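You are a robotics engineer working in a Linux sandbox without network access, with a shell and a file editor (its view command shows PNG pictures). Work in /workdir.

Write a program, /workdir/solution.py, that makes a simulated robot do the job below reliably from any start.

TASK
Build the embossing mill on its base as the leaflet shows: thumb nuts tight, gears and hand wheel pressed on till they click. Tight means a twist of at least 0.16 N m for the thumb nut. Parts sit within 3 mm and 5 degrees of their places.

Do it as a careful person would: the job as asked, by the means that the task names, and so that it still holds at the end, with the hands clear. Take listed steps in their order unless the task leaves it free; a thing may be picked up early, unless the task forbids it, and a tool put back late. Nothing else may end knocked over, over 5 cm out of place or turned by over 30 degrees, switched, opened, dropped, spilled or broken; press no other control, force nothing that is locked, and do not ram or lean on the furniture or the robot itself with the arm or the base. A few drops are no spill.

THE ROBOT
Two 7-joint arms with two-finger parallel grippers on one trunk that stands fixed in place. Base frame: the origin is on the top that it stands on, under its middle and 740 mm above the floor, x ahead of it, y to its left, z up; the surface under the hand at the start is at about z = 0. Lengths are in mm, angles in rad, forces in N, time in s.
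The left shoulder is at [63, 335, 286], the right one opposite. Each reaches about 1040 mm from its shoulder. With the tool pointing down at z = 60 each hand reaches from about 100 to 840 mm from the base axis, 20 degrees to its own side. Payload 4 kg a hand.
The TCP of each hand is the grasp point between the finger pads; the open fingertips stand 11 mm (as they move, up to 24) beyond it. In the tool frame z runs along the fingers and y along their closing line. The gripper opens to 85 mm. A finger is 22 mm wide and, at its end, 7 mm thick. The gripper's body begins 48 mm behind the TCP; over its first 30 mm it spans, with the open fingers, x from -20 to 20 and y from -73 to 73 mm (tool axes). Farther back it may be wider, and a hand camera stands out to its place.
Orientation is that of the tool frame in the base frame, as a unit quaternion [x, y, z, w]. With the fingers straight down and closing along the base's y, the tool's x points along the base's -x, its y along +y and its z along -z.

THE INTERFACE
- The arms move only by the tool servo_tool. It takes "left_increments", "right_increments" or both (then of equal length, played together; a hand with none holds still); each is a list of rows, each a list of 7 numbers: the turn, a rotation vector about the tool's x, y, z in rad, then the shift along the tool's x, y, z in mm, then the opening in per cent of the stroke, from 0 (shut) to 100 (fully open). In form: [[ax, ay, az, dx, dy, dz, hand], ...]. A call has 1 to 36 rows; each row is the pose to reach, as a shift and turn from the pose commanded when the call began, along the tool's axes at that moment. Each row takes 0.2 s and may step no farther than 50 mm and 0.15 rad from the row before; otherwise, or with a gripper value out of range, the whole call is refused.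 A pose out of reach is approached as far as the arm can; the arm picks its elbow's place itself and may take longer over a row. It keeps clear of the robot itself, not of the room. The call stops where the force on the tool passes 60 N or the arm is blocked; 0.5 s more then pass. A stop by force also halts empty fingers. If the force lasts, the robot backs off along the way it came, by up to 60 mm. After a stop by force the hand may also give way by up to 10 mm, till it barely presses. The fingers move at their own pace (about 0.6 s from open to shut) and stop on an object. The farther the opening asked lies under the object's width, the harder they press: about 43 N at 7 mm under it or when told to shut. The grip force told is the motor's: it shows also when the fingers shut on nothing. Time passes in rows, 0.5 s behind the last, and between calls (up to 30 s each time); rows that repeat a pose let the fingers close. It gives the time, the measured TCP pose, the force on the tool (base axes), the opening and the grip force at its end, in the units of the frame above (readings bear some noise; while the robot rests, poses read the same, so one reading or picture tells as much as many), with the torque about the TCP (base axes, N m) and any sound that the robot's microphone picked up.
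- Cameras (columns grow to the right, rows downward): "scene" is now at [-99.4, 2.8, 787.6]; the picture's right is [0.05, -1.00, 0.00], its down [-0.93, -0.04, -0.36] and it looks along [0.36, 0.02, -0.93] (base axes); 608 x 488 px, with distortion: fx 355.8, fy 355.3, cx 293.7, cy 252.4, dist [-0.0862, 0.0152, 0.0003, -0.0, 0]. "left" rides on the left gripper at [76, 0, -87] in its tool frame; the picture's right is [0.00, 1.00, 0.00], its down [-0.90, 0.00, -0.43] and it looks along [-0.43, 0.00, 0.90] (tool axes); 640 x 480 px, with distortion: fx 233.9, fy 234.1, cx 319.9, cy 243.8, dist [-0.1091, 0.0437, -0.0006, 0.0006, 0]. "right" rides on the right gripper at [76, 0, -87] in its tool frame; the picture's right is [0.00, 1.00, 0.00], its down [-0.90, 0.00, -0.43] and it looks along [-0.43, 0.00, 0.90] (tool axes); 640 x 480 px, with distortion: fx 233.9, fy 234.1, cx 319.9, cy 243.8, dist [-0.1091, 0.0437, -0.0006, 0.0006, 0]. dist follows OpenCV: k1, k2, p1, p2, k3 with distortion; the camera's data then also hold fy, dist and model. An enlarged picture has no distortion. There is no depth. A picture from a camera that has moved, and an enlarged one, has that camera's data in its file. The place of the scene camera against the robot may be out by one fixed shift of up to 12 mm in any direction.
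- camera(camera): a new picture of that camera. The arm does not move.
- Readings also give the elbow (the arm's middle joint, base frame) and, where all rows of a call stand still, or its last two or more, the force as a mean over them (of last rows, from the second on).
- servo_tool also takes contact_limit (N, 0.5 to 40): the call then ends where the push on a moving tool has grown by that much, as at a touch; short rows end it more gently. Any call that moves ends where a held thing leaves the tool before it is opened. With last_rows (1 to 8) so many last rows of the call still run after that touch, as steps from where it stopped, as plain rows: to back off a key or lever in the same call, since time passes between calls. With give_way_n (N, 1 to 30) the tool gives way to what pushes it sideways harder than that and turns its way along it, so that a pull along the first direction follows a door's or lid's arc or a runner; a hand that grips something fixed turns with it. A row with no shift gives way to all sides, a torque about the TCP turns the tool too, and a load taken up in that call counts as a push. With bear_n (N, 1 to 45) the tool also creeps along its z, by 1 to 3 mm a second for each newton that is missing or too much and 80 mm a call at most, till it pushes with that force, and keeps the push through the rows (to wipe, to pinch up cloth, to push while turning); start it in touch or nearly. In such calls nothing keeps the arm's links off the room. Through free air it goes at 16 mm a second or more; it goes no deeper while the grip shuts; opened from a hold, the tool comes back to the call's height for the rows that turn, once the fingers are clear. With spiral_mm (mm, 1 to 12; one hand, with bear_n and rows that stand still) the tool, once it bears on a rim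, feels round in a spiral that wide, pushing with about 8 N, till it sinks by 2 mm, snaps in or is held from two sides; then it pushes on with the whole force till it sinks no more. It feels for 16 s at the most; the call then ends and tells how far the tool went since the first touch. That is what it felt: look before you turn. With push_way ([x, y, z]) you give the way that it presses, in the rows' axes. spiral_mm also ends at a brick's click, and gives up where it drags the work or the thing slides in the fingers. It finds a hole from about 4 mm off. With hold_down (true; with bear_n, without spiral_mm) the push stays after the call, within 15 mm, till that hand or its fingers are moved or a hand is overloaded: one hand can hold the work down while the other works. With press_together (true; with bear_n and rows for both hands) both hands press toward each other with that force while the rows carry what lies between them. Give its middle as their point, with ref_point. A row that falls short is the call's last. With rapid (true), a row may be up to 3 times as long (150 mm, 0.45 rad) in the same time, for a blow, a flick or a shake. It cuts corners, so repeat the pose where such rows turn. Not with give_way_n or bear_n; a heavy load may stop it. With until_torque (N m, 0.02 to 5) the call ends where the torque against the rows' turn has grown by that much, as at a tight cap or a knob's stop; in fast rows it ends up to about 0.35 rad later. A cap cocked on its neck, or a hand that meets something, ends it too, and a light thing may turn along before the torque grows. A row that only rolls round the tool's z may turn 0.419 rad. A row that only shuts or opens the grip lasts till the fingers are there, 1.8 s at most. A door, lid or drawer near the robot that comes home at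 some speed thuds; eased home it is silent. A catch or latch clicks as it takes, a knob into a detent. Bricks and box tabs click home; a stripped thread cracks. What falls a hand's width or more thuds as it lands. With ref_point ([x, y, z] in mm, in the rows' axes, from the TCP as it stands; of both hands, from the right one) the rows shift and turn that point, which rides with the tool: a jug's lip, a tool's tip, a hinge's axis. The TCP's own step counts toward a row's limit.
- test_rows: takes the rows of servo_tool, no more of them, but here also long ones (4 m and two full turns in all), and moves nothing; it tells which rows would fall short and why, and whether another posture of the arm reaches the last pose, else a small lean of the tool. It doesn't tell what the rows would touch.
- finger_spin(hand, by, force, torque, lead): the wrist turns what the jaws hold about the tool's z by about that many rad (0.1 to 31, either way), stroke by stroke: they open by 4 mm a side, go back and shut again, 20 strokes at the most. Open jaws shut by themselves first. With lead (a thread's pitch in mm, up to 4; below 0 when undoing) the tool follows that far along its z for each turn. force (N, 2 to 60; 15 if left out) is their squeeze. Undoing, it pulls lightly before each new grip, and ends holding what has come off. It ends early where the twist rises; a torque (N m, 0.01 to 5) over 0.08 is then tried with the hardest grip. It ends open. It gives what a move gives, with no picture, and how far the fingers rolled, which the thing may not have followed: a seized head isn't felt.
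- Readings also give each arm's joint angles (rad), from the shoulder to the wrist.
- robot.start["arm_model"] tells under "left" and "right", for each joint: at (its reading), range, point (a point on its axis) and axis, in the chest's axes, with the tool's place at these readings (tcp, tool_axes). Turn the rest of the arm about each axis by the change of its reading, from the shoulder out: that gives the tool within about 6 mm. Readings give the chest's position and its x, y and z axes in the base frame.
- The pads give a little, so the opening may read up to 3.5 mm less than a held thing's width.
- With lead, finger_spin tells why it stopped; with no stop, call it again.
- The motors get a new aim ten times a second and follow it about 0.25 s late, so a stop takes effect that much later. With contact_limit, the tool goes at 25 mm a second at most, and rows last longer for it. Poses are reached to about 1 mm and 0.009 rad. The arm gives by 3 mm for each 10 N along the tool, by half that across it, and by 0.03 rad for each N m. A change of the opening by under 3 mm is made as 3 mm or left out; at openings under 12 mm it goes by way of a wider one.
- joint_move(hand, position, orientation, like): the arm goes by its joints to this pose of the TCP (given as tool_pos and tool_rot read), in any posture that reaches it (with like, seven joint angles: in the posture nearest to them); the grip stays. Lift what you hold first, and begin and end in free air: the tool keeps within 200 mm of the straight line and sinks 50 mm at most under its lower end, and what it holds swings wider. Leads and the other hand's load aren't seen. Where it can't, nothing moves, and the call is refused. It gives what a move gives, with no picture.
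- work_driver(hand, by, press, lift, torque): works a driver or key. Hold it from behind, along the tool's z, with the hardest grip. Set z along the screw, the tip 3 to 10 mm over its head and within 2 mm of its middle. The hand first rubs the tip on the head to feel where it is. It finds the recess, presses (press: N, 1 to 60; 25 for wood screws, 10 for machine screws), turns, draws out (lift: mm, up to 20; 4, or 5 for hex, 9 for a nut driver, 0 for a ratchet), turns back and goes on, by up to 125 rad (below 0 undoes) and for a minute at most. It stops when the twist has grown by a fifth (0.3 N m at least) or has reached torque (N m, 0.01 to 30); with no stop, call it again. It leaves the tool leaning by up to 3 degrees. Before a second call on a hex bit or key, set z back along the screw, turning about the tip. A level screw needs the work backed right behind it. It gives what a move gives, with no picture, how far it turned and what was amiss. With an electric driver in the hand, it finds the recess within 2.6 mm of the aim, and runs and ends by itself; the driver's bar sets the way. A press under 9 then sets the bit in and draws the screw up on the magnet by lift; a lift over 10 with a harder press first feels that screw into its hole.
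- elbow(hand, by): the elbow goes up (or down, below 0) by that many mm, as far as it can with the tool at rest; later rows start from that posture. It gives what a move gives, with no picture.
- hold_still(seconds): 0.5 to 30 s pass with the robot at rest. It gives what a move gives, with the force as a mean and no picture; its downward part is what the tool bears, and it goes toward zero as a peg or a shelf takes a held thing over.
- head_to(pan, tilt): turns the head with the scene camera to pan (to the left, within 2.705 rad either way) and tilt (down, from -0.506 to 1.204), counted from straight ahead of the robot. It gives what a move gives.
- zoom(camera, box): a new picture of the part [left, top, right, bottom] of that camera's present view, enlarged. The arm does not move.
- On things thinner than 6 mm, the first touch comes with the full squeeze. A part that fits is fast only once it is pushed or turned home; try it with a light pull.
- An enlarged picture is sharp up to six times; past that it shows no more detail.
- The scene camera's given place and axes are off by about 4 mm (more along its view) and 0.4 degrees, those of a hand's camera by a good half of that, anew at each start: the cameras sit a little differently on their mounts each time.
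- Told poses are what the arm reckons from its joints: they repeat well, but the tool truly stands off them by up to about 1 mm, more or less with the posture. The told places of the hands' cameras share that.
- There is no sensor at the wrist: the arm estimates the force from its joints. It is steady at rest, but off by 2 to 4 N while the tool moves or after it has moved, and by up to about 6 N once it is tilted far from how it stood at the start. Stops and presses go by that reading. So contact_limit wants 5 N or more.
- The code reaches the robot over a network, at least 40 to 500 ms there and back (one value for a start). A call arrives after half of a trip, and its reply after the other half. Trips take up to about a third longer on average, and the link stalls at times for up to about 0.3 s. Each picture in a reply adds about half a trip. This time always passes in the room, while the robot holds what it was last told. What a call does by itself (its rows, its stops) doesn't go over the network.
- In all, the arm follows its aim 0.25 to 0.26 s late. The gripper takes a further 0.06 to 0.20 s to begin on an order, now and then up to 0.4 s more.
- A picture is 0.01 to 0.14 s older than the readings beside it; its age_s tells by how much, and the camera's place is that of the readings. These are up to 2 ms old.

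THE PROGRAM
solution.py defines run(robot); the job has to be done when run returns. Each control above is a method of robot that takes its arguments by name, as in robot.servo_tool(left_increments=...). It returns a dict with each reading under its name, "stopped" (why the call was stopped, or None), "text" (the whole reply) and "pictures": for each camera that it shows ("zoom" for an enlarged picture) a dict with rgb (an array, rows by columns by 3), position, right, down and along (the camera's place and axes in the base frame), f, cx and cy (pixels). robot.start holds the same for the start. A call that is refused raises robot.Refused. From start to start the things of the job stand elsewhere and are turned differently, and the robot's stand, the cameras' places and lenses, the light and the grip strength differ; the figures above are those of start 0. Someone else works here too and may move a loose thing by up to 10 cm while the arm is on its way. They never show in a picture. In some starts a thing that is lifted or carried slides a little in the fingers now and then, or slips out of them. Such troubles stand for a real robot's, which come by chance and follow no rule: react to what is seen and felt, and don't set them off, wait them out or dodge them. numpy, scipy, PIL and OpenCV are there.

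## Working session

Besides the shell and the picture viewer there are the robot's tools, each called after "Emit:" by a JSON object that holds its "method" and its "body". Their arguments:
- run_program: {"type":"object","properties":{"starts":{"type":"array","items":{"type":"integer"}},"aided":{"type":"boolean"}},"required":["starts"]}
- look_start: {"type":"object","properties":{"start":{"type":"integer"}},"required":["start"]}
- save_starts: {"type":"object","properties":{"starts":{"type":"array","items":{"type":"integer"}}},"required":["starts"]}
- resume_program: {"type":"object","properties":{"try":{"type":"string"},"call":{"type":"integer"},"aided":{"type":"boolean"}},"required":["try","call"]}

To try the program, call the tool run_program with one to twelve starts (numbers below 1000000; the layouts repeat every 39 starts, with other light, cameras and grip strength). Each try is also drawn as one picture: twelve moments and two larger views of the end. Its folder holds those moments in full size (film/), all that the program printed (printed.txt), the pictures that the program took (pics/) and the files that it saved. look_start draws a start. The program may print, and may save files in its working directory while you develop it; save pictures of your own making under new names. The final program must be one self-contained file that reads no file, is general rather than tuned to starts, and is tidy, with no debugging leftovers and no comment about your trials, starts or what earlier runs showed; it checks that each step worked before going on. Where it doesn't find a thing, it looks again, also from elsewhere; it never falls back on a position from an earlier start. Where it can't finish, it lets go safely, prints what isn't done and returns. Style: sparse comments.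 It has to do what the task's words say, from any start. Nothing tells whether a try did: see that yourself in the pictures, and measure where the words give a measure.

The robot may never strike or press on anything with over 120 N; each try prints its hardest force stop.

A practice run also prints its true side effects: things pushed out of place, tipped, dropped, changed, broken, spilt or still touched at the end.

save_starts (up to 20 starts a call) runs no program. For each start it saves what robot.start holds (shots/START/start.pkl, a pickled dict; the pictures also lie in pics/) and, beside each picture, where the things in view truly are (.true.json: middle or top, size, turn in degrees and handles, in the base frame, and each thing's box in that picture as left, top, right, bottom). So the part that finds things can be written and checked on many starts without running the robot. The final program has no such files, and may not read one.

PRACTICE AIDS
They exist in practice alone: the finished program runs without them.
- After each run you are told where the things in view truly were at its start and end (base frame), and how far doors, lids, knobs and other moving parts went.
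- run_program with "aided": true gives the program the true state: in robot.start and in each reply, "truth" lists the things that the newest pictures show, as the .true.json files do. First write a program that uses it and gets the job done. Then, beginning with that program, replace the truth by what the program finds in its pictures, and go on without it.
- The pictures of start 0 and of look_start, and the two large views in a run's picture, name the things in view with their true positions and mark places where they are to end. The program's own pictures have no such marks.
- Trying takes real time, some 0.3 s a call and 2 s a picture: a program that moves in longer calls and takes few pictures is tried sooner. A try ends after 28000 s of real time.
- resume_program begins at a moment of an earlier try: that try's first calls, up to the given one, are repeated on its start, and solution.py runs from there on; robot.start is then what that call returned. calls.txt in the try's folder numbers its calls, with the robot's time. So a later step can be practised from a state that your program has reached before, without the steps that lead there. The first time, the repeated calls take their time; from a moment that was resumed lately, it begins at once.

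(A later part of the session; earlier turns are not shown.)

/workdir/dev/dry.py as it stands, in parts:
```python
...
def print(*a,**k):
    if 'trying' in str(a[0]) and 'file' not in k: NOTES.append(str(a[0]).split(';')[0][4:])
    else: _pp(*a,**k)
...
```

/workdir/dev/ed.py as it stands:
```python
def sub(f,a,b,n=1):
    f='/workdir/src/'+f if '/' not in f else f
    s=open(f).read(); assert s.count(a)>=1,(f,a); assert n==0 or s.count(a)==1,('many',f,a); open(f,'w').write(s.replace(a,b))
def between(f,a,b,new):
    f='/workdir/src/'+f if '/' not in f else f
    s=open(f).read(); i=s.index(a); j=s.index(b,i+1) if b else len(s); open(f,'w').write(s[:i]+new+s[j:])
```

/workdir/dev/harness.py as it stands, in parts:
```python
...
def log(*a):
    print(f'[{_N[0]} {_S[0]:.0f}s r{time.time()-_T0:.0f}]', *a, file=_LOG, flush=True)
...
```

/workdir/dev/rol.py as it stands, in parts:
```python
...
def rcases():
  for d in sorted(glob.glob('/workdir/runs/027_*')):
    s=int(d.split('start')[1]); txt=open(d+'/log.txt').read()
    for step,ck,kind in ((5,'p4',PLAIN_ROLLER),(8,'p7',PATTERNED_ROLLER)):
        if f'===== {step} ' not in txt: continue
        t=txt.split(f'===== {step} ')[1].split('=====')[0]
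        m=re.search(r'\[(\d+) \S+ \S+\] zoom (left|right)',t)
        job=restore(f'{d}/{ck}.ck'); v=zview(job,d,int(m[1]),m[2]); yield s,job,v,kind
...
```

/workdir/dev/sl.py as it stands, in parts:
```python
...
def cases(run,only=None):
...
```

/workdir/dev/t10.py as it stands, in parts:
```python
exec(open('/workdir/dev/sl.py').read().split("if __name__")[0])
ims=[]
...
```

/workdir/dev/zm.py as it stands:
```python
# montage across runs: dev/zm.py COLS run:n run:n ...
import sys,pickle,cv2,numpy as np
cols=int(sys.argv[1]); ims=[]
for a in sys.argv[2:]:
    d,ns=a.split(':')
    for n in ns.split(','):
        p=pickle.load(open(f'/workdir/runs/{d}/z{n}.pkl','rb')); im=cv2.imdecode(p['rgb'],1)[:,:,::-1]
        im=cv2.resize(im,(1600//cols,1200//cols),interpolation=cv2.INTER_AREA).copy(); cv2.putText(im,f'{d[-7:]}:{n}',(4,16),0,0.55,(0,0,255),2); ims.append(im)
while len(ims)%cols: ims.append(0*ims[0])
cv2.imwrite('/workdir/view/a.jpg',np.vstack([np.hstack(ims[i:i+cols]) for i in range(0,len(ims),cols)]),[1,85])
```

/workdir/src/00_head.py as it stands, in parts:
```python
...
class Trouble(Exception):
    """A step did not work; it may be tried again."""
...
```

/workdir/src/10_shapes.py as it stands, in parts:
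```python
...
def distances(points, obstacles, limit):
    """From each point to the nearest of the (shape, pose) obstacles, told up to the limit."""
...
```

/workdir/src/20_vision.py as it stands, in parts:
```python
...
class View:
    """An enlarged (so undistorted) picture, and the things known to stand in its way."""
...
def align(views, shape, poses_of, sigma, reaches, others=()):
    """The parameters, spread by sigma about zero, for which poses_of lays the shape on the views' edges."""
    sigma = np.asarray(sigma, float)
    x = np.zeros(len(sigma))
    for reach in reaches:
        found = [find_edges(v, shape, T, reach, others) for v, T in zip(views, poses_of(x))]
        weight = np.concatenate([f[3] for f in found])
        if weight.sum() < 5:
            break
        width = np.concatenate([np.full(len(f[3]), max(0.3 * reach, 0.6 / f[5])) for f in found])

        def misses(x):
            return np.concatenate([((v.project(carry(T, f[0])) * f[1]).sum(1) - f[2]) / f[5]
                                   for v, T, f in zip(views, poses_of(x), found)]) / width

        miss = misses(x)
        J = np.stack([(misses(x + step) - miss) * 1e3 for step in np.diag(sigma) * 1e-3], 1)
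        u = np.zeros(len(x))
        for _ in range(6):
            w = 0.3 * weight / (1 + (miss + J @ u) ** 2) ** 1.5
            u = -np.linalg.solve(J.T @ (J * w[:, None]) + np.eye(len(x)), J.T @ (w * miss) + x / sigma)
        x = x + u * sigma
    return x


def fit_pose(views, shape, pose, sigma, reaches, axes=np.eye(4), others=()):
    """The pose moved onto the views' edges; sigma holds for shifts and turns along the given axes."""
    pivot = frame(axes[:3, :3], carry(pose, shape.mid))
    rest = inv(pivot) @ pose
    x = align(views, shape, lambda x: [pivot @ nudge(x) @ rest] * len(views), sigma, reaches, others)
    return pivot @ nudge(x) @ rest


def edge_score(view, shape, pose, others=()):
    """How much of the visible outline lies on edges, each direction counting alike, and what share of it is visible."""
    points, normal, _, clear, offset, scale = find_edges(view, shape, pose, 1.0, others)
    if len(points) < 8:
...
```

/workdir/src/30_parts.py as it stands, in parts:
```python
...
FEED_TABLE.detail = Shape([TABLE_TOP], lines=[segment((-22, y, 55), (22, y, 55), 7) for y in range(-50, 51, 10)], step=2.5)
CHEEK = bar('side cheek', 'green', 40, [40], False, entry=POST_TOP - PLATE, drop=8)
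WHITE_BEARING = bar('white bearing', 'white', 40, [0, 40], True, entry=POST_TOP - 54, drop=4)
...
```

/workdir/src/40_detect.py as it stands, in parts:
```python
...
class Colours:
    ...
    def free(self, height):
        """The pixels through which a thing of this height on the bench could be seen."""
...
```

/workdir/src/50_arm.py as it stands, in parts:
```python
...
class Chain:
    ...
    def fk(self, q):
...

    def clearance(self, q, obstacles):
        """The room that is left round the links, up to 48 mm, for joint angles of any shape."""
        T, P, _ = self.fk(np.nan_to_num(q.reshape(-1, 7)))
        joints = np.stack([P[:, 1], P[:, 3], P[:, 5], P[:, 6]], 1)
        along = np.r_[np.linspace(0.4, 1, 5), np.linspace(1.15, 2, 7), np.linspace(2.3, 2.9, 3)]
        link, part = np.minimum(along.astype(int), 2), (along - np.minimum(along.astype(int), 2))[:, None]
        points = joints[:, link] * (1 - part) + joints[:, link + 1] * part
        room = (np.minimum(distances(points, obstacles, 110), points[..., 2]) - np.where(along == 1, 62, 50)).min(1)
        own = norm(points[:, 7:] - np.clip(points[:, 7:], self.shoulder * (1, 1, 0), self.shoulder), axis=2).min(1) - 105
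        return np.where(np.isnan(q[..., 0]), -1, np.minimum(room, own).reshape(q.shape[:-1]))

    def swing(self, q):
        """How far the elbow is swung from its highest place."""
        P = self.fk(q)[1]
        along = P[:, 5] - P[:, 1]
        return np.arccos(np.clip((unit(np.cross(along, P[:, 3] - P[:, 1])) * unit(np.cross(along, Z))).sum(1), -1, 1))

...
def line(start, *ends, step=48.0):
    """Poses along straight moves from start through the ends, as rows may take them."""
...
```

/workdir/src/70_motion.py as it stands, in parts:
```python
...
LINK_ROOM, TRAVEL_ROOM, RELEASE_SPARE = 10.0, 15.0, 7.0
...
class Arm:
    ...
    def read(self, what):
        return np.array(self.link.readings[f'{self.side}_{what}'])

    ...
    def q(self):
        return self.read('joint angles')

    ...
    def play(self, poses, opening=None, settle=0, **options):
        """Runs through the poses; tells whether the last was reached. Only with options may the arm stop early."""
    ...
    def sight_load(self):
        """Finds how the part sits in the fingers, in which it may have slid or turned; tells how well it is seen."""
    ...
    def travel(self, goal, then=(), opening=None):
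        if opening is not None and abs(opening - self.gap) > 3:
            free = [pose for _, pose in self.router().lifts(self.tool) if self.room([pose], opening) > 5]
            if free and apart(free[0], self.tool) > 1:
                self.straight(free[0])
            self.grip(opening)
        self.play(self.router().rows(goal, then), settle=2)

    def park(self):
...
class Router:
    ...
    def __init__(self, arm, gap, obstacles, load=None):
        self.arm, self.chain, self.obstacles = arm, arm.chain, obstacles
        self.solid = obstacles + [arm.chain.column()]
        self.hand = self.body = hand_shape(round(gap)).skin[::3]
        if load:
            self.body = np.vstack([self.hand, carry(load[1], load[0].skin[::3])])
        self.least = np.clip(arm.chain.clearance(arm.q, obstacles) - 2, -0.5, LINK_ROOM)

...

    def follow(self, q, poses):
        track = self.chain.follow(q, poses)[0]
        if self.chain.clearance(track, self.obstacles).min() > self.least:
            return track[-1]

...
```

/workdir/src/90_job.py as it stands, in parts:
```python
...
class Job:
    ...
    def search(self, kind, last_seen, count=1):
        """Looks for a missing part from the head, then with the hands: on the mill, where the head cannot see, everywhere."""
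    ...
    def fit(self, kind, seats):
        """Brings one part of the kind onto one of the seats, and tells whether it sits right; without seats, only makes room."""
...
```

```bash
cd /workdir; cat > /tmp/e.py <<'E'
exec(open('dev/ed.py').read())
between('50_arm.py',"    def clearance(self, q, obstacles):","    def swing(self, q):",'''    def wander(self, q):
        """How far the elbow may stray in one row: near a joint's stop the arm swings it as it sees fit."""
        margin = np.delete(np.minimum(q - self.lo, self.hi - q), 3, -1).min(-1)
        return 2 + 20 * np.clip((0.45 - np.nan_to_num(margin)) / 0.15, 0, 1)

    def clearance(self, q, obstacles, stray=None):
        """The room that is left round the links, up to 48 mm, for joint angles of any shape."""
        T, P, _ = self.fk(np.nan_to_num(q.reshape(-1, 7)))
        joints = np.stack([P[:, 1], P[:, 3], P[:, 5], P[:, 6]], 1)
        along = np.r_[np.linspace(0.4, 1, 5), np.linspace(1.15, 2, 7), np.linspace(2.3, 2.9, 3)]
        link, part = np.minimum(along.astype(int), 2), (along - np.minimum(along.astype(int), 2))[:, None]
        points = joints[:, link] * (1 - part) + joints[:, link + 1] * part
        stray = 0.6 * (self.wander(q) - 2) if stray is None else stray
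        radius = np.where(along == 1, 62, 50) + np.outer(stray, np.maximum(1 - np.abs(along - 1), 0))
        room = (np.minimum(distances(points, obstacles, radius.max() + 48), points[..., 2]) - radius).min(1)
        own = norm(points[:, 7:] - np.clip(points[:, 7:], self.shoulder * (1, 1, 0), self.shoulder), axis=2).min(1) - 105
        return np.where(np.isnan(q[..., 0]), -np.inf, np.minimum(np.minimum(room, own), 48).reshape(q.shape[:-1]))

''')
sub('70_motion.py',"self.least = np.clip(arm.chain.clearance(arm.q, obstacles) - 2, -0.5, LINK_ROOM)","self.least = min(arm.chain.clearance(arm.q, obstacles) - 2, LINK_ROOM)")
sub('70_motion.py','''        self.play(self.router().rows(goal, then), settle=2)
''','''        for _ in range(6):
            if self.proceed(self.router().rows(goal, then), line(goal, *then, step=60)):
                return
        raise Trouble(f'the {self.side} elbow keeps straying')

    def proceed(self, rows, after):
        """Runs the rows, a few at a time where a straying elbow could touch something; tells whether the way stayed free."""
        router = self.router()
        while rows:
            track = self.chain.follow(self.q, rows)[0, 1:]
            sure = self.chain.clearance(track, router.obstacles, np.cumsum(self.chain.wander(track))) > 0
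            count = len(rows) if sure.all() else max(np.argmin(sure), 2)
            self.play(rows[:count], settle=2 * (count >= len(rows)))
            rows = rows[count:]
            if router.follow(self.q, rows + after, 4) is None:
                return False
        return True
''')
sub('70_motion.py','''    def follow(self, q, poses):
        track = self.chain.follow(q, poses)[0]
        if self.chain.clearance(track, self.obstacles).min() > self.least:''','''    def follow(self, q, poses, slack=0.0):
        track = self.chain.follow(q, poses)[0]
        if self.chain.clearance(track, self.obstacles).min() > self.least - slack:''')
E
python3 /tmp/e.py; cat dev/dry.py; cat dev/dry_patch.py | head -60; cat dev/feas.py | head -50
```

```text
# kinematic dry run of the whole job on a layout
exec(open('/workdir/dev/feas.py').read().split("if __name__")[0])
import io, random
VERB='-v' in sys.argv
if not VERB: _LOG=io.StringIO()
_pp=print
def print(*a,**k):
    if 'trying' in str(a[0]) and 'file' not in k: NOTES.append(str(a[0]).split(';')[0][4:])
    else: _pp(*a,**k)
NOTES=[]
class Fake:
    class Refused(Exception): pass
    def __init__(s,job): s.job=job; s.rows=0; s.notes=[]; s.width=None
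    def out(s,arm,q,gap=None,stopped=None):
        T=arm.chain.fk(q)[0][0]; r={f'{arm.side}_joint angles':q.tolist(),f'{arm.side}_tool_pos':T[:3,3].round(2).tolist(),f'{arm.side}_tool_rot':Rotation.from_matrix(T[:3,:3]).as_quat().tolist(),'stopped':stopped,'text':'','time_s':s.rows*0.2}
        if gap is not None: r[f'{arm.side}_finger_gap']=round(gap,1)
        return r
    def servo_tool(s,left_increments=None,right_increments=None,**o):
        arm=s.job.arms[left_increments is None]; rows=np.array(left_increments or right_increments); q=arm.q[None]; T0=arm.tool; stopped=None; track=[]
        for r in rows:
            G=T0@frame(Rotation.from_rotvec(r[:3]).as_matrix(),r[3:6]); A=arm.chain.fk(q)[0][0]
            for t in (0.5,1):
                q,miss=arm.chain.reach(q,between(A,G,t))
            if (q>arm.chain.hi).any() or (q<arm.chain.lo).any() or miss[0]>3: stopped='limit'; q=np.clip(q,arm.chain.lo,arm.chain.hi); s.notes.append('LIMIT'); break
            track.append(q[0]); s.rows+=1
        s.rows+=3
        if track:
            c=arm.chain.clearance(np.array(track),arm.obstacles()).min()
            if c<3: s.notes.append(f'link{c:.0f}')
        gap=rows[-1,6]*0.85
        if s.width and gap<s.width-3 and (arm.load is not None or len(rows)==1): gap=s.width
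        return s.out(arm,q[0],gap,stopped)
    def joint_move(s,hand,position,orientation,like):
        arm=s.job.arms[hand=='right']; s.notes.append('JM'); return s.out(arm,np.array(like))
    def finger_spin(s,hand,**k):
        arm=s.job.arms[hand=='right']; return s.out(arm,arm.q,38,'twist')
    def elbow(s,hand,by):
        arm=s.job.arms[hand=='right']; q=arm.q[None]; T=arm.tool; s.rows+=8; s.notes.append('e')
        for _ in range(60):
            _,P,A=arm.chain.fk(q); J=np.c_[np.cross(A[0],T[:3,3]-P[0])/300,A[0]].T; n=np.linalg.svd(J)[2][-1]*0.04
            c=[arm.chain.reach(q+k*n,T)[0] for k in (1,-1)]; z=[arm.chain.fk(x)[1][0,3,2] for x in c]; k=int(np.argmax(z))
            if z[k]<P[0,3,2]+0.05 or arm.chain.margin(c[k])[0]<0: break
            q=c[k]
        return s.out(arm,q[0])
Arm.look=lambda *a,**k:None
LOST=[]
_fg=World.forget
def _fg2(w,t):
    if t in w.things: LOST.append(t)
    _fg(w,t)
World.forget=_fg2
def _insp(self,arm,place,radius=120,stray=None):
    w=self.world; old=[t for t in w.loose+LOST if norm((t.middle-place)[:2])<radius]; self.fresh=[copy.copy(t) for t in old]
    LOST[:]=[t for t in LOST if t not in old]; w.things=[t for t in w.things if t not in old]+self.fresh
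    for t in self.fresh: t.score=1.5; t.pose=shift(0,0,(t.kind.rests[t.kind.rest_of(t.pose)]@np.r_[t.kind.shape.mid,1])[2]-t.middle[2])@t.pose
    return self.fresh
Arm.look_round=lambda *a:[]
def _srch(self,kind,last,count=1):
    for a in self.arms: a.park()
    self.world.things+=LOST; LOST.clear(); NOTES.append('search')
Job.search=_srch
def FINDPUSH(s):
    p=next(s.pushes(),None)
    if p is None: NOTES.append("NOPUSH")
    elif angle(p[2],s.arm.tool)>0.05: NOTES.append("otherpush"); s.arm.travel(p[1],[p[2]],p[0])
Fitting.home=lambda s:True; Fitting.seen_within=lambda s,h:True; Clicking.home=lambda s:(FINDPUSH(s),True)[1]
Job.inspect=_insp; Arm.sight_load=lambda s:0.8; Fitting.sight_seat=lambda s:None; Fitting.offset=lambda s:(0.8,np.eye(4))
exec(open('/workdir/dev/dry_patch.py').read())
_ch=Job.choose
def _ch2(self,*a):
    r=_ch(self,*a); self.link.robot.width=r[0] and r[0].grasp.width; self.lastplan=r; return r
Job.choose=_ch2
def dry(s,prep=None):
    LOST.clear(); job=fake(s); w=job.world; f=job.link.robot=Fake(job); out=[]; T0=time.time()
    for t in w.things: t.score=1.3
    for a in job.arms: a.parked=False
    try:
        for arm in reversed(job.arms): job.use(arm); n=len(list(job.circle(arm,0))); out.append(f'c{n}')
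        job.arms[0].park()
    except Trouble as e: out.append(f'**prep {e}**')
    out+=f.notes; f.notes=[]
    if prep: prep(job)
    t0=time.time(); job.set_down=lambda p:(out.append('EARLY '+p.thing.kind.name),Job.set_down(job,p)); job.make_way(); out.append(f'way{time.time()-t0:.0f}s')
    for kind,seats in STEPS:
        for _ in seats:
            t0=time.time(); r0=f.rows; n=[0]; sd=job.set_down
            def sd2(p): n[0]+=1; Job.set_down(job,p)
            job.set_down=sd2
            try:
                job.fit(kind,job.open_seats(seats)); p=job.lastplan[0]; tilt=np.degrees(np.arccos(np.clip(-(p.seat@p.twin@p.grasp.pose)[2,2],-1,1)))
                out.append(f'{kind.name.split()[0][:4]}:{p.arm.side[0]}'+(f't{tilt:.0f}' if tilt>1 else '')+(f'r{p.release:.0f}' if p.release else '')+'+'*n[0])
            except (Trouble,Hopeless) as e:
                w.things+=LOST; LOST.clear(); th=[t for t in w.loose if t.kind is kind][0]; out.append(f'**{kind.name}{"(made)"*hasattr(th,"made")} {th.middle[:2].round()} {e}**')
                if VERB: traceback.print_exc()
                th.seat=job.open_seats(seats)[0]; th.pose=w.mill@th.seat
                for a in job.arms: a.load=None
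            f.notes+=NOTES; NOTES.clear()
            if f.notes: out[-1]+='['+','.join(f.notes)+']'; f.notes=[]
            if time.time()-t0>8: out[-1]+=f'({time.time()-t0:.0f}s)'
    print(s,f'{time.time()-T0:.0f}s {f.rows*0.2:.0f}sim',' '.join(out),flush=True)
if __name__=='__main__':
    for s in [int(a) for a in sys.argv[1:] if a[0]!='-']: dry(s)
Screwing.enter=lambda s:s.advance(7,11,3,6)
exec(open('/workdir/dev/load.py').read())
KINDS={k.name:k for k,_ in STEPS}
def fake(s):
    st=pickle.load(open(f'/workdir/shots/{s}/start.pkl','rb')); _ROBOT[0].start=st; job=Job(_ROBOT[0]); w=job.world
    d=pickle.load(open(f'/workdir/dev/worlds/{s}.pkl','rb')); w.mill=d['mill']; w.set_room(np.array([[-350,-600],[450,600.]])); w.furniture=[(LEAFLET,d['leaf'])]
    w.things=[Thing(KINDS[n],T) for n,T in d['things']]
    for k,seats in STEPS:
        while sum(t.kind is k for t in w.things)<len(seats): w.things.append(Thing(k,shift(440,-420-60*len(w.things)%3+w.mill[1,3]*.5+70*(20-len(w.things)),0)@k.rests[0])); w.things[-1].made=1
    for a in job.arms: a.parked=True
    return job
if __name__=='__main__':
  for s in map(int,sys.argv[1:]):
    job=fake(s); w=job.world; out=[]; T0=time.time(); last=None
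    for kind,seats in STEPS:
        for seat in seats:
            t0=time.time(); best=None
            for arm in sorted(job.arms,key=lambda a:a is not last):
                for th in [t for t in w.loose if t.kind is kind]:
                    extra=0.5*(arm is not last)
                    p=Planner(arm,th).plan([w.mill@seat],kind.twins,kind.entry,kind.drop,(best.cost if best else np.inf)-extra,centred=kind is NUT)
                    if p: best=p._replace(cost=p.cost+extra)
            if best is None:
                th=[t for t in w.loose if t.kind is kind][0]; out.append(f'**{kind.name}{"(made)"*hasattr(th,"made")} {th.middle[:2].round()} {time.time()-t0:.0f}s**'); th.pose=w.mill@seat
            else:
                th=best.thing; last=best.arm; T=th.pose@best.grasp.pose; tilt=np.degrees(np.arccos(-T[2,2]))
                out.append(f'{kind.name.split()[0][:4]}:{best.arm.side[0]}{best.cost:.1f}'+(f't{tilt:.0f}' if tilt>1 else '')+(f'r{best.release:.0f}' if best.release else '')+(f'({time.time()-t0:.0f}s)' if time.time()-t0>5 else ''))
                th.pose=best.seat@best.twin
            th.seat=seat
    print(s,f'{time.time()-T0:.0f}s',' '.join(out),flush=True)
```

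```bash
cd /workdir; sed -i "s/print(s,f'{time.time()-T0:.0f}s {f.rows\*0.2:.0f}sim'/print(s,f'{time.time()-T0:.0f}s {f.rows*0.2:.0f}sim {_N[0]-N0}calls'/; s/LOST.clear(); job=fake(s);/N0=_N[0]; LOST.clear(); job=fake(s);/" dev/dry.py; (OMP_NUM_THREADS=1 nohup python3 dev/dry.py 2 6 7 15 18 21 30 9 16 31 34 35 > /tmp/dry1.txt 2>&1 &) ; dev/s 030_start53 300; dev/s 030_start69 300; dev/l 030_start53 255 310 210
```

```text
## 030_start53
  2 feed t@44: [44 SEARCH]
  6 white @145: sp
  9 black @193: thud200 [200 left fingers] sp
  10 black@229: RELOC [238 left fingers] RELOC [256 fingers did not close on black bearing] RELOC OFF304[0.81, 0.86, 0.78, 5.26, -0.11, 0.11]
  12 press@327: sp sp OFF354[0.95, 0.19, -0.57, 3.64, 0.04, 0.17] OFF360[0.93, 0.12, -0.34, 3.89, -0.1, 0.28] OFF366[0.93, 0.13, -0.51, 3.45, -0.02, -0.11] OFF373[0.86, 0.21, -0.48, 2.66, 0.38, 0.4]
  13 top b@373: OFF389[0.73, 0.18, 0.14, 2.73, 2.17, 0.3]
  14 thumb@389: sp OFF410[0.86, -0.64, -0.04, 1.19, 0.49, -0.52]
  15 thumb@410: [424 left fingers] [436 SEARCH] OFF643[0.84, -0.43, 1.53, 8.65, -0.76, 1.45] [643 SQUARE [  4.02   0.11  29.56 176.44  23.] OFF653[0.8, 0.55, -0.58, 6.22, 0.36, 0.58] [653 SQUARE [  0.     0.    28.53   0.   180.] OFF662[0.83, 0.6, 0.29, 6.16, -0.11, 0.55] [662 SQUARE [  0.     0.    2
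## 030_start69
  0 way@28: RELOC [68 cannot be approached] RELOC [108 cannot be approached] RELOC [148 cannot be approached] RELOC [188 cannot be approached] RELOC [228 cannot be approached] RELOC [268 cannot be approached] RELOC [308 cannot be approached] RELOC [348 cannot be approached] RELOC [388 cannot be approa
  3 side c@713: sp
  4 side c@731: RELOC
  6 white @776: sp
  7 white @792: sp
  9 black @825: sp
  10 black@840: [847 fingers did not close on black bearing] [867 left fingers] RELOC [887 left fingers] [910 left fingers] OFF938[0.81, 0.2, -0.08, 4.26, 0.02, 0.84] OFF944[0.85, -0.21, 0.06, 3.06, 0.11, 1.04] OFF950[0.87, -0.46, -0.37, 1.33, 0.16, 0.69]
  12 press@966: OFF982[0.79, 0.47, 0.39, 5.42, -0.03, 0.87] OFF988[0.71, 0.45, 0.4, 5.2, -0.06, 0.61] OFF994[0.79, -0.38, 0.2, 4.95, 0.06, -0.3] OFF1000[0.73, -0.35, -0.55, 7.7, 1.22, -0.12] OFF1006[0.8, -0.19, -0.5, 7.43, 1.32, 0.13] [1006 is not on its seat] [1016 SEARCH] RELOC [1037 SEARCH] RELOC [
255 sv left 1 {'cl': 9} [330.2, 338.5, 29.3] gap 34.4 F [-0.7, 0.5, 0.3]  
256 sv left 1 {'cl': 40} [330.1, 338.5, 29.4] gap 6.8 F [-1.0, 0.2, 0.3]  
256 PRINT the fingers did not close on the black bearing; trying again
257 sv left 1 {'cl': 40} [330.1, 338.5, 29.4] gap 34.0 F [-1.0, 0.2, 0.2]  
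258 sv left 2 {'cl': 20} [330.4, 339.0, 99.4] gap 34.0 F [-0.8, -0.1, 0.1]  
259 sv left 1 {'cl': 40} [330.2, 338.9, 99.0] gap 85.2 F [-0.8, -0.1, 0.2]  
260 sv left 10 {} [323.7, 333.2, 237.4] gap 85.2 F [-0.4, -0.8, 1.2]  
261 update 11 [('black bearing', 252.9, 392.6, 9.9, 39, 'r2t90', 1.68), ('pressure pad', 508.0, 437.7, 3.9, 101, 'r0t0', 1.3)]
263 sv left 3 {} [369.3, 333.6, 237.4] gap 85.2 F [-1.6, 0.0, -0.2]  
265 sv left 4 {} [300.9, 371.6, 237.6] gap 85.2 F [-1.1, -0.7, 0.4]  
267 sv left 4 {} [301.0, 294.6, 237.1] gap 85.2 F [-0.1, -0.3, 0.8]  
268 trace black bearing 4 [(252.6, 392.8, 9.4, 'r2t90', 1.61)] (16s)
268 choose ('black bearing', 'left', 4.63, 'grasp', ([ 6.97, 18.78, 9. , -28.7 , -111.02, 111.02]), 'tilt', 29, 'open', (34.0), 'rel', 0.0, 'RELOCATE') (1.6s)
269 sv left 1 {'cl': 40} [301.2, 294.4, 237.1] gap 33.6 F [-0.2, 0.0, 0.8]  
270 sv left 10 {} [257.8, 396.5, 113.1] gap 33.6 F [-1.1, 0.4, 0.4]  
271 update 11 [('black bearing', 252.3, 392.5, 10.0, 39, 'r2t90', 1.64)]
271 choose ('black bearing', 'left', 3.32, 'grasp', ([ 6.9 , 18.64, 9. , -28.72, -111.01, 111.01]), 'tilt', 29, 'open', (34.0), 'rel', 0.0, 'RELOCATE') (1.2s)
272 sv left 2 {} [257.1, 397.4, 53.8] gap 33.6 F [-0.5, -0.2, 1.0]  
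273 sv left 1 {'cl': 9} [257.7, 396.4, 28.6] gap 33.6 F [0.1, 0.9, 0.7]  
274 sv left 1 {'cl': 40} [257.7, 396.4, 28.9] gap 18.0 F [-0.1, 1.2, 0.7]  
275 sight_load 0.85 moved [-0.48 0.05 -0.11] [ 0.09 0.08 -0.17] at [-3.48 0.05 19.53]
276 sv left 36 {} [311.8, 503.4, 120.8] gap 18.0 F [-0.4, -0.9, -1.5]  
277 sv left 4 {} [312.2, 513.2, 78.1] gap 18.0 F [-1.4, -1.4, -1.0]  
278 sight_load 0.9 moved [-2.2 -1.02 -0.05] [-0.02 -0.56 -0.03] at [-5.68 -0.97 19.48]
279 sv left 1 {} [311.8, 515.1, 56.7] gap 18.0 F [-0.9, -2.6, -1.1]  
280 sv left 6 {'cl': 6} [311.6, 514.2, 47.8] gap 18.0 F [0.0, -2.5, 0.1]  STOP stopped in row 6 (left hand): CONTACT
281 sv left 1 {'cl': 40} [311.7, 514.3, 48.0] gap 24.8 F [-0.2, -2.7, -0.5]  
282 sv left 3 {} [311.4, 514.6, 117.5] gap 24.8 F [-0.5, -1.9, -2.0]  
282 choose ('black bearing', 'right', 6.56, 'grasp', ([ 47.75, 0. , 17.47, 161.11, 0. , -80.27]), 'tilt', 37, 'open', (36.0), 'rel', 0.0, ([ 0., 70., 94.])) (0.3s)
283 sv left 28 {} [524.9, 328.8, 794.9] gap 24.8 F [-2.4, -3.1, 0.4]  
284 sv right 1 {'cl': 40} [524.6, -328.1, 794.4] gap 36.4 F [-1.0, 0.0, -0.4]  
285 sv right 36 {} [513.5, 338.1, 436.4] gap 36.4 F [-1.7, -0.6, -1.7]  
286 sv right 11 {} [318.6, 495.3, 175.8] gap 36.4 F [-1.5, -0.2, 0.5]  
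287 update 11 [('black bearing', 324.1, 502.4, 42.1, -13, 'r1t90', 1.85)]
287 choose ('black bearing', 'left', 5.31, 'grasp', ([-47.77, -0. , 17.45, 161.09, 0. , 80.32]), 'tilt', 37, 'open', (36.0), 'rel', 0.0, ([ 0., 70., 94.])) (1.1s)
288 sv right 30 {} [524.2, -328.1, 797.2] gap 36.4 F [-1.1, 1.1, -0.1]  
289 sv left 1 {'cl': 40} [525.2, 328.6, 794.6] gap 36.0 F [-2.3, -2.6, 0.4]  
290 sv left 20 {} [331.5, 510.0, 175.3] gap 36.0 F [-0.7, 0.3, 0.7]  
291 update 11 [('black bearing', 322.9, 500.7, 41.0, -5, 'r1t90', 1.66)]
291 choose ('black bearing', 'left', 3.51, 'grasp', ([ -47.76, -0. , 17.46, -161.1 , -0. , -80.29]), 'tilt', 37, 'open', (36.0), 'rel', 0.0, ([ 0., 70., 94.])) (0.5s)
292 sv left 3 {} [328.8, 507.0, 115.2] gap 36.0 F [-0.5, 1.3, -0.5]  
293 sv left 1 {'cl': 9} [329.2, 506.8, 89.2] gap 36.0 F [-0.6, -0.2, -0.4]  
294 sv left 1 {'cl': 40} [329.3, 506.8, 89.3] gap 20.0 F [-0.4, -0.4, -0.7]  
295 sight_load 0.87 moved [-1.47 -0.44 -0.11] [-0.43 0.79 0.25] at [20.53 -0.44 43.11]
296 sv left 34 {} [344.9, 180.9, 180.9] gap 20.0 F [-1.3, 1.9, -0.5]  
297 sight_load 0.83 moved [ 3.44 -1.13 -0.39] [-0.09 -0.12 0.03] at [23.98 -1.57 42.72]
298 sight_seat (([-0.67, -0.81, -0.22, -0.03, 0.05, -0.03]), 'part', ([-0.32, -0.15, 71.13, -0.06, 0.11, 0.22])) (1.9s)
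299 sv left 3 {} [345.2, 180.4, 164.7] gap 20.0 F [0.1, 2.0, -0.1]  
300 sv left 8 {'cl': 8} [345.2, 180.5, 139.8] gap 20.0 F [-0.9, 1.2, 0.6]  
300 advance (True, (30.0, 32.5, 4, 8), 'part', ([ 0.04, -0.44, 29.94, 0.04, 0. , 0.17])) (3.9s)
301 sv left 1 {'cl': 15} [345.7, 180.1, 116.1] gap 20.0 F [-0.7, 0.7, 1.5]  STOP stopped in row 1 (left hand): CONTACT
301 advance (True, (0.4, 14.5, 45, 15), 'part', ([ 0.49, -0.82, 6.47, -0.11, 0.26, 0.12])) (7.5s)
302 sv left 1 {'cl': 40} [345.3, 181.3, 115.7] gap 27.2 F [-1.2, 0.9, 0.8]  
303 sv left 3 {} [344.7, 180.9, 178.2] gap 27.2 F [-0.6, 2.6, -0.1]  
304 offset ('black bearing', 0.81, ([ 0.86, 0.78, 5.26, -0.11, 0.11, 0.32])) (1.2s)
305 sv left 2 {} [309.1, 179.0, 182.5] gap 27.2 F [-0.2, 0.6, 1.5]  
306 sv left 1 {'cl': 40} [309.6, 179.1, 182.4] gap 16.4 F [-0.2, 1.1, 1.3]  
307 sv left 10 {'cl': 7} [309.7, 178.7, 135.9] gap 16.4 F [-1.3, 0.0, 0.5]  
308 sv left 3 {'bear_n': 10, 'push_way': ([-0.79, 0. , 0.61])} [309.7, 178.3, 134.2] gap 16.4 F [-1.1, 1.3, 9.0]  
308 pressed 1.7 moment [ 0.07 -0.35 0.21]
309 sv left 3 {'cl': 20} [309.5, 178.7, 180.1] gap 16.4 F [-1.8, 0.9, -0.7]  
309 push ('felt', -1.2) (17.9s)
309 RESULT True
309 CKPT p10 call 309
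309 ===== 11 pressure pad
309 choose ('pressure pad', 'left', 4.02, 'grasp', ([ -0. , -0. , 25.89, 180. , -0. , 0. ]), 'tilt', 0, 'open', (36.0), 'rel', 0.0, ([ 0., -70., 112.])) (0.2s)
310 sv left 1 {'cl': 40} [309.4, 178.7, 179.8] gap 36.4 F [-1.7, 0.9, -0.4]  
```

```bash
cd /workdir; python3 dev/zm.py 4 030_start53:261,271,275,278,287,291,295,297,304,354 030_start69:938,950
```

```text
(no output)
```

View /workdir/view/a.jpg

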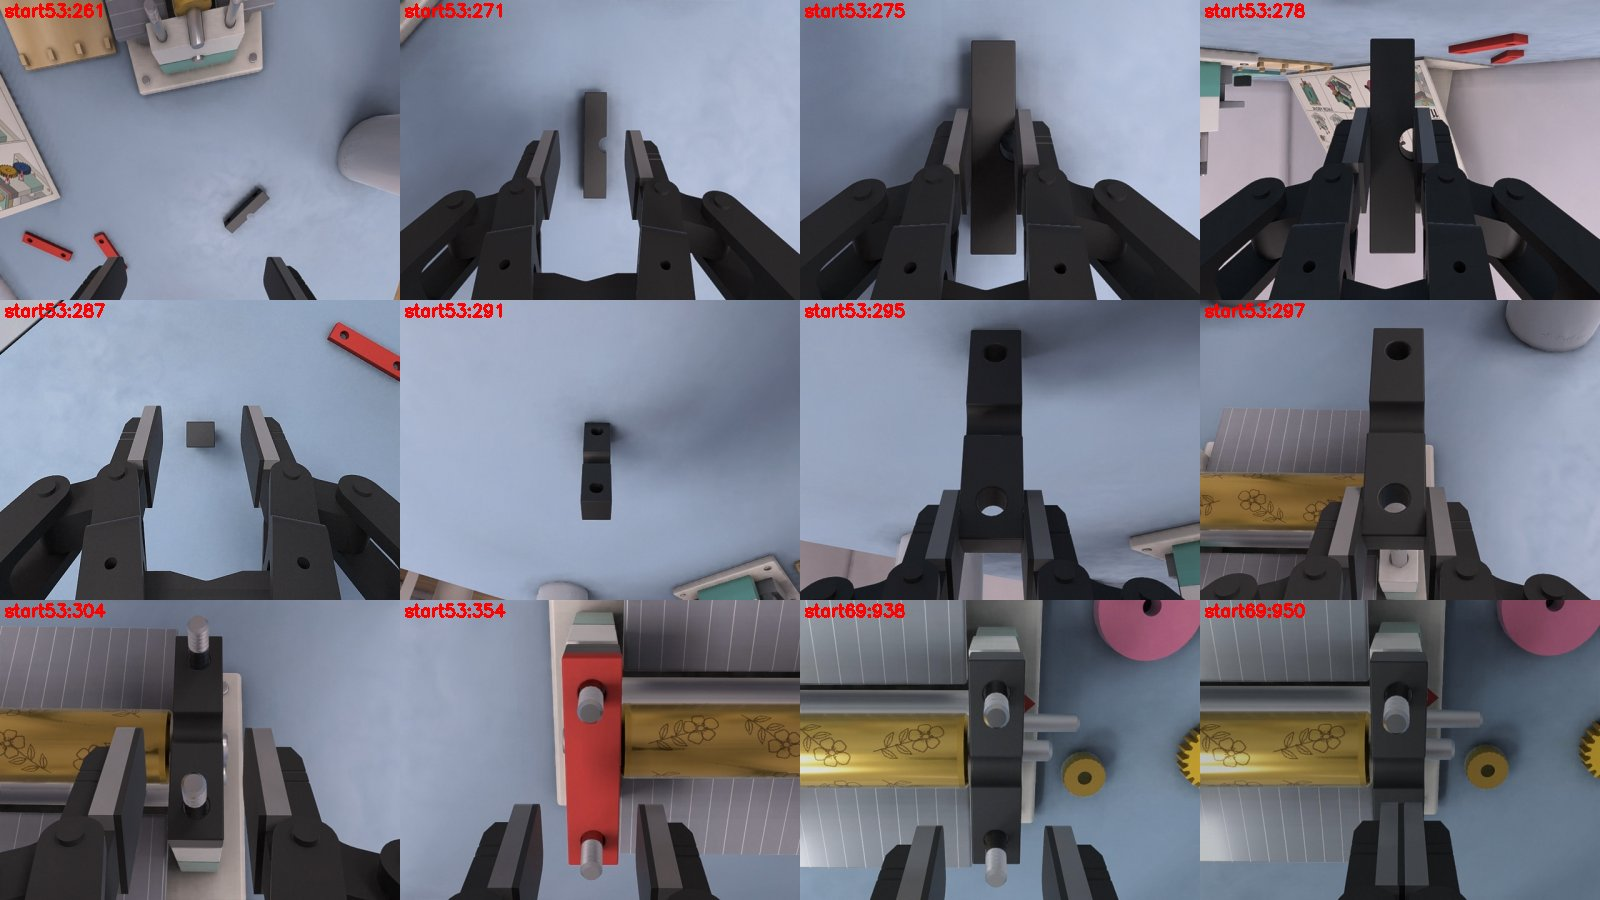

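```bash
cd /workdir; cat dev/sl.py; dev/l 030_start69 840 952 230 | grep -v " sv " ; dev/l 030_start53 229 256 230 | grep -v " sv "
```

```text
# replay sight_load on saved zooms: dev/sl.py RUN[:n,n..] ...
exec(open('/workdir/dev/load.py').read())
import re
KINDS={k.name:k for k,_ in STEPS}
def cases(run,only=None):
    d=sorted(glob.glob('/workdir/runs/'+run+('' if '_' in run else '*')))[-1]; ck='prepared'; plan=None
    for l in open(d+'/log.txt'):
        m=re.search(r'CKPT (\w+)',l)
        if m: ck=m[1]
        m=re.search(r"choose \('([a-z ]+)', '(\w+)'.*?'grasp', array\((\[.*?\])\)",l)
        if m: plan=m[1],m[2],np.array(eval(m[3]))
        if '] sight_load' in l:
            n=int(l[1:].split()[0])
            if only and n not in only: continue
            job=restore(f'{d}/{ck}.ck'); arm=[a for a in job.arms if a.side==plan[1]][0]; p=zpic(d,n); job.link.readings.update(p['readings'])
            kind=KINDS[plan[0]]; g=shift(plan[2][:3])@turn(np.radians(plan[2][3:])); arm.held=inv(g); arm.load=Thing(kind,arm.tool@arm.held)
            yield d,n,job,arm,p,l
if __name__=='__main__':
    ims=[]
    for a in sys.argv[1:]:
        run,_,ns=a.partition(':')
        for d,n,job,arm,p,l in cases(run,ns and [int(x) for x in ns.split(',')]):
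            V=[]
            def view(points=None,blockers=(),carrier=None): V.append(View(p,arm.camera.correction,blockers)); return V[-1]
            arm.camera.view=view; _N[0]=n; t=time.time(); r=arm.sight_load()
            im=draw(V[0],[arm.load.body],1); cv2.putText(im,f'{run} {n} {r:.2f} {time.time()-t:.1f}s',(5,22),0,.7,(0,0,255),2); ims.append(im)
    cv2.imwrite('/workdir/view/a.jpg',mont(ims[:9],3),[1,90])
840 offset ('black bearing', 0.85, ([ 0.5 , -0.07, -0.96, -0.01, 0.75, 0.27])) (0.7s)
840 RESULT True
840 CKPT p9 call 840
840 ===== 10 black bearing
840 choose ('black bearing', 'left', 4.98, 'grasp', ([ 0.19, -0. , 31.66, 0. , -179.51, -0. ]), 'tilt', 0, 'open', (36.0), 'rel', 9.8, ([ 0., -70., 94.])) (0.6s)
844 update 9 [('black bearing', 576.0, 300.0, 8.6, 91, 'r0t0', 1.74)]
844 choose ('black bearing', 'left', 3.17, 'grasp', ([ -0.01, 0. , 31.58, -0. , 179.97, 0. ]), 'tilt', 0, 'open', (36.0), 'rel', 9.9, ([ 0., -70., 94.])) (0.4s)
847 PRINT the fingers did not close on the black bearing; trying again
852 update 9 [('pressure pad', 452.7, 184.6, 3.7, 55, 'r0t0', 1.68), ('black bearing', 626.9, 341.7, 8.8, 88, 'r0t0', 1.67)]
859 trace black bearing 4 [(626.6, 341.4, 9.2, 'r0t0', 1.71)] (10s)
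859 choose ('black bearing', 'left', 4.39, 'grasp', ([ -0.07, -0. , 31.61, 0. , 179.81, 0. ]), 'tilt', 0, 'open', (36.0), 'rel', 9.8, ([ 0., -70., 94.])) (0.3s)
862 update 9 [('black bearing', 626.3, 341.5, 8.7, 89, 'r0t0', 1.73)]
862 choose ('black bearing', 'left', 3.18, 'grasp', ([ -0.08, 0. , 31.61, -0. , 179.79, 0. ]), 'tilt', 0, 'open', (36.0), 'rel', 9.8, ([ 0., -70., 94.])) (0.4s)
866 sight_load 0.79 moved [-0.68 -0.74 -0.52] [ 0. -0.91 0.04] at [-0.68 -0.74 22.09]
867 PRINT the black bearing left the fingers; trying again
872 update 9 [('black bearing', 590.6, 339.3, 10.9, -75, 'r2t90', 1.79), ('pressure pad', 452.6, 184.4, 3.7, 55, 'r0t0', 1.77)]
879 trace black bearing 4 [(590.5, 339.8, 10.3, 'r2t90', 1.7)] (11s)
879 choose ('black bearing', 'left', 3.97, 'grasp', ([ 7.23, 18.62, 9. , 87.77, -23.41, -23.41]), 'tilt', 29, 'open', (34.0), 'rel', 0.0, 'RELOCATE') (1.3s)
882 update 9 [('black bearing', 590.5, 341.0, 9.9, -75, 'r2t90', 1.73)]
882 choose ('black bearing', 'left', 2.72, 'grasp', ([ 7.02, 18.63, 9. , 87.85, -22.98, -22.98]), 'tilt', 29, 'open', (34.0), 'rel', 0.0, 'RELOCATE') (1.4s)
886 sight_load 0.85 moved [-1.81 -1.25 1.18] [-0.1 -0.98 -0.01] at [ 1.19 -1.25 20.86]
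887 PRINT the black bearing left the fingers; trying again
892 update 9 [('pressure pad', 452.3, 184.7, 3.8, 55, 'r0t0', 1.75), ('pressure pad', 246.3, 56.0, 3.9, 91, 'r0t0', 1.68), ('black bearing', 469.4, 22.8, 42.0, -17, 'r1t90', 1.4)]
899 trace black bearing 4 [(468.2, 22.6, 42.1, 'r1t91', 1.5)] (10s)
899 choose ('black bearing', 'right', 5.57, 'grasp', ([-47.28, -0. , 17.27, 0. , 118.13, 0. ]), 'tilt', 29, 'open', (36.0), 'rel', 0.0, ([ 0., -70., 94.])) (0.4s)
903 update 9 [('black bearing', 469.1, 20.6, 41.9, -175, 'r1t90', 1.7)]
903 choose ('black bearing', 'right', 3.35, 'grasp', ([-47.75, 0. , 17.48, 0. , 127.05, 0. ]), 'tilt', 37, 'open', (36.0), 'rel', 0.0, ([ 0., -70., 94.])) (0.3s)
905 update 9 [('black bearing', 467.7, 21.2, 40.8, 174, 'r1t90', 1.79)]
905 choose ('black bearing', 'right', 3.05, 'grasp', ([-47.76, -0. , 17.46, -0. , 127.02, 0. ]), 'tilt', 37, 'open', (36.0), 'rel', 0.0, ([ 0., -70., 94.])) (0.3s)
909 sight_load 0.76 moved [ 0.31 -0. 0.93] [ 0.04 0.5 -0.05] at [-21.69 -0. 44.16]
910 PRINT the black bearing left the fingers; trying again
915 update 9 [('pressure pad', 451.8, 182.7, 3.7, 55, 'r0t0', 1.78), ('pressure pad', 245.3, 54.6, 3.9, 91, 'r0t0', 1.67), ('black bearing', 474.6, -50.1, 8.8, 67, 'r0t0', 1.57)]
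922 trace black bearing 4 [(474.3, -50.1, 8.1, 'r0t0', 1.53)] (9s)
922 choose ('black bearing', 'right', 4.5, 'grasp', ([ 0.01, 0. , 31.58, 180. , -0. , -0.03]), 'tilt', 0, 'open', (36.0), 'rel', 9.9, ([ 0., -70., 94.])) (0.4s)
925 update 9 [('black bearing', 475.1, -49.6, 8.7, 67, 'r0t0', 1.66)]
925 choose ('black bearing', 'right', 3.22, 'grasp', ([ 0. , -0. , 31.58, 180. , -0. , -0.02]), 'tilt', 0, 'open', (36.0), 'rel', 9.9, ([ 0., -70., 94.])) (0.2s)
929 sight_load 0.86 moved [ 0.23 0.98 -0.84] [-0.03 -0.14 0.09] at [ 0.23 0.98 21.73]
931 sight_load 0.81 moved [1.33 0.78 1.55] [-0.05 -0.88 -0.16] at [ 1.55 1.76 23.28]
932 sight_seat (([-0.02, -1.87, 0.83, -0.13, -0.08, -0.05]), 'part', ([ 0.88, 1.72, 65.05, 0.29, 1.28, -0.18])) (1.0s)
934 advance (True, (30.0, 32.5, 4, 8), 'part', ([-0.47, -0.33, 29.58, 0.4 , -0.1 , -0.18])) (4.0s)
935 advance (True, ((9.427171348620762), 14.5, 45, 15), 'part', ([-0.38, -0.58, 9.28, 0.4 , -0.1 , -0.07])) (2.6s)
938 offset ('black bearing', 0.81, ([ 0.2 , -0.08, 4.26, 0.02, 0.84, 0.02])) (0.7s)
942 pressed 0.2 moment [ 0.2 -0.11 0.18]
943 push ('felt', 3.6) (14.6s)
944 offset ('black bearing', 0.85, ([-0.21, 0.06, 3.06, 0.11, 1.04, -0.68])) (0.7s)
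948 pressed 0.1 moment [-0.06 0.24 0.14]
949 push ('felt', 3.7) (15.5s)
950 offset ('black bearing', 0.87, ([-0.46, -0.37, 1.33, 0.16, 0.69, -0.14])) (0.8s)
950 RESULT True
950 CKPT p10 call 950
950 ===== 11 pressure pad
950 choose ('pressure pad', 'right', 3.98, 'grasp', ([ -0. , -0. , 26.11, -180. , 0. , -0.01]), 'tilt', 0, 'open', (36.0), 'rel', 0.0, ([ 0., 70., 112.])) (0.1s)
229 offset ('black bearing', 0.84, ([-0.25, 0.39, -0.96, 0.5 , -0.28, -0.33])) (1.0s)
229 RESULT True
229 CKPT p9 call 229
229 ===== 10 black bearing
229 choose ('black bearing', 'left', 5.02, 'grasp', ([-6.56, 18.65, 9. , 88.03, 22.03, 22.03]), 'tilt', 29, 'open', (34.0), 'rel', 0.0, 'RELOCATE') (1.7s)
233 update 11 [('black bearing', 383.4, 326.0, 10.0, -127, 'r2t89', 1.69)]
233 choose ('black bearing', 'left', 3.17, 'grasp', ([-7.14, 18.62, 9. , 87.81, 23.23, 23.23]), 'tilt', 29, 'open', (34.0), 'rel', 0.0, 'RELOCATE') (1.4s)
237 sight_load 0.85 moved [0.21 1.13 0.09] [ 0.05 -0.54 -0.04] at [-2.79 1.13 19.82]
238 PRINT the black bearing left the fingers; trying again
243 update 11 [('pressure pad', 507.8, 437.3, 3.9, 102, 'r0t0', 1.65), ('black bearing', 324.7, 334.9, 9.8, 33, 'r2t90', 1.53)]
250 trace black bearing 4 [(324.6, 335.3, 9.7, 'r2t90', 1.48)] (17s)
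250 choose ('black bearing', 'left', 4.6, 'grasp', ([ 6.91, 18.64, 9. , -28.74, -111. , 111. ]), 'tilt', 29, 'open', (34.0), 'rel', 0.0, 'RELOCATE') (1.2s)
253 update 11 [('black bearing', 324.2, 335.0, 9.9, 33, 'r2t90', 1.51)]
253 choose ('black bearing', 'left', 3.31, 'grasp', ([ 6.9 , 18.64, 9. , -28.72, -111.01, 111.01]), 'tilt', 29, 'open', (34.0), 'rel', 0.0, 'RELOCATE') (1.1s)
256 PRINT the fingers did not close on the black bearing; trying again
```

```bash
cd /workdir; cat > /tmp/gr.py <<'E'
exec(open('/workdir/dev/sl.py').read().split("if __name__")[0])
import io; _LOG=io.StringIO()
out=[]
for d in sorted(glob.glob('runs/027_*')+glob.glob('runs/028_*')+glob.glob('runs/030_*')):
    run=d.split('/')[-1]; txt=open(d+'/log.txt').read(); ns=[]; name=None
    for l in txt.split('\n'):
        m=re.search(r"choose \('([a-z ]+)'",l)
        if m: name=m[1]
        if '] sight_load' in l and name in('black bearing','side cheek'): ns.append(int(l[1:].split()[0]))
    if not ns: continue
    try:
      for d,n,job,arm,p,l in cases(run,ns):
        V=[]
        def view(points=None,blockers=(),carrier=None): V.append(View(p,arm.camera.correction,blockers)); return V[-1]
        arm.camera.view=view; r=arm.sight_load(); out.append((run,n,arm.load.kind.name,r,arm.load.pose,p,arm.camera.correction,arm.tool,round(arm.gap)))
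    except Exception as e: print(run,repr(e))
for o in out: o[5]['rgb']=cv2.imencode('.jpg',o[5]['rgb'],[1,98])[1]
pickle.dump(out,open('/tmp/gr.pkl','wb')); print(len(out))
E
OMP_NUM_THREADS=1 python3 /tmp/gr.py; cat /tmp/dry1.txt
```

```text
324
2 73s 435sim 257calls c4 c4 way6s feed:r feed:rt10 side:r side:l plai:lr21(10s) whit:r whit:r patt:r blac:rr10 blac:rt10r12 pres:r pres:r top:r thum:rt45(9s) thum:r thum:r thum:rt10 yell:rt80[otherpush] blue:rt61(12s) hand:rt73
```

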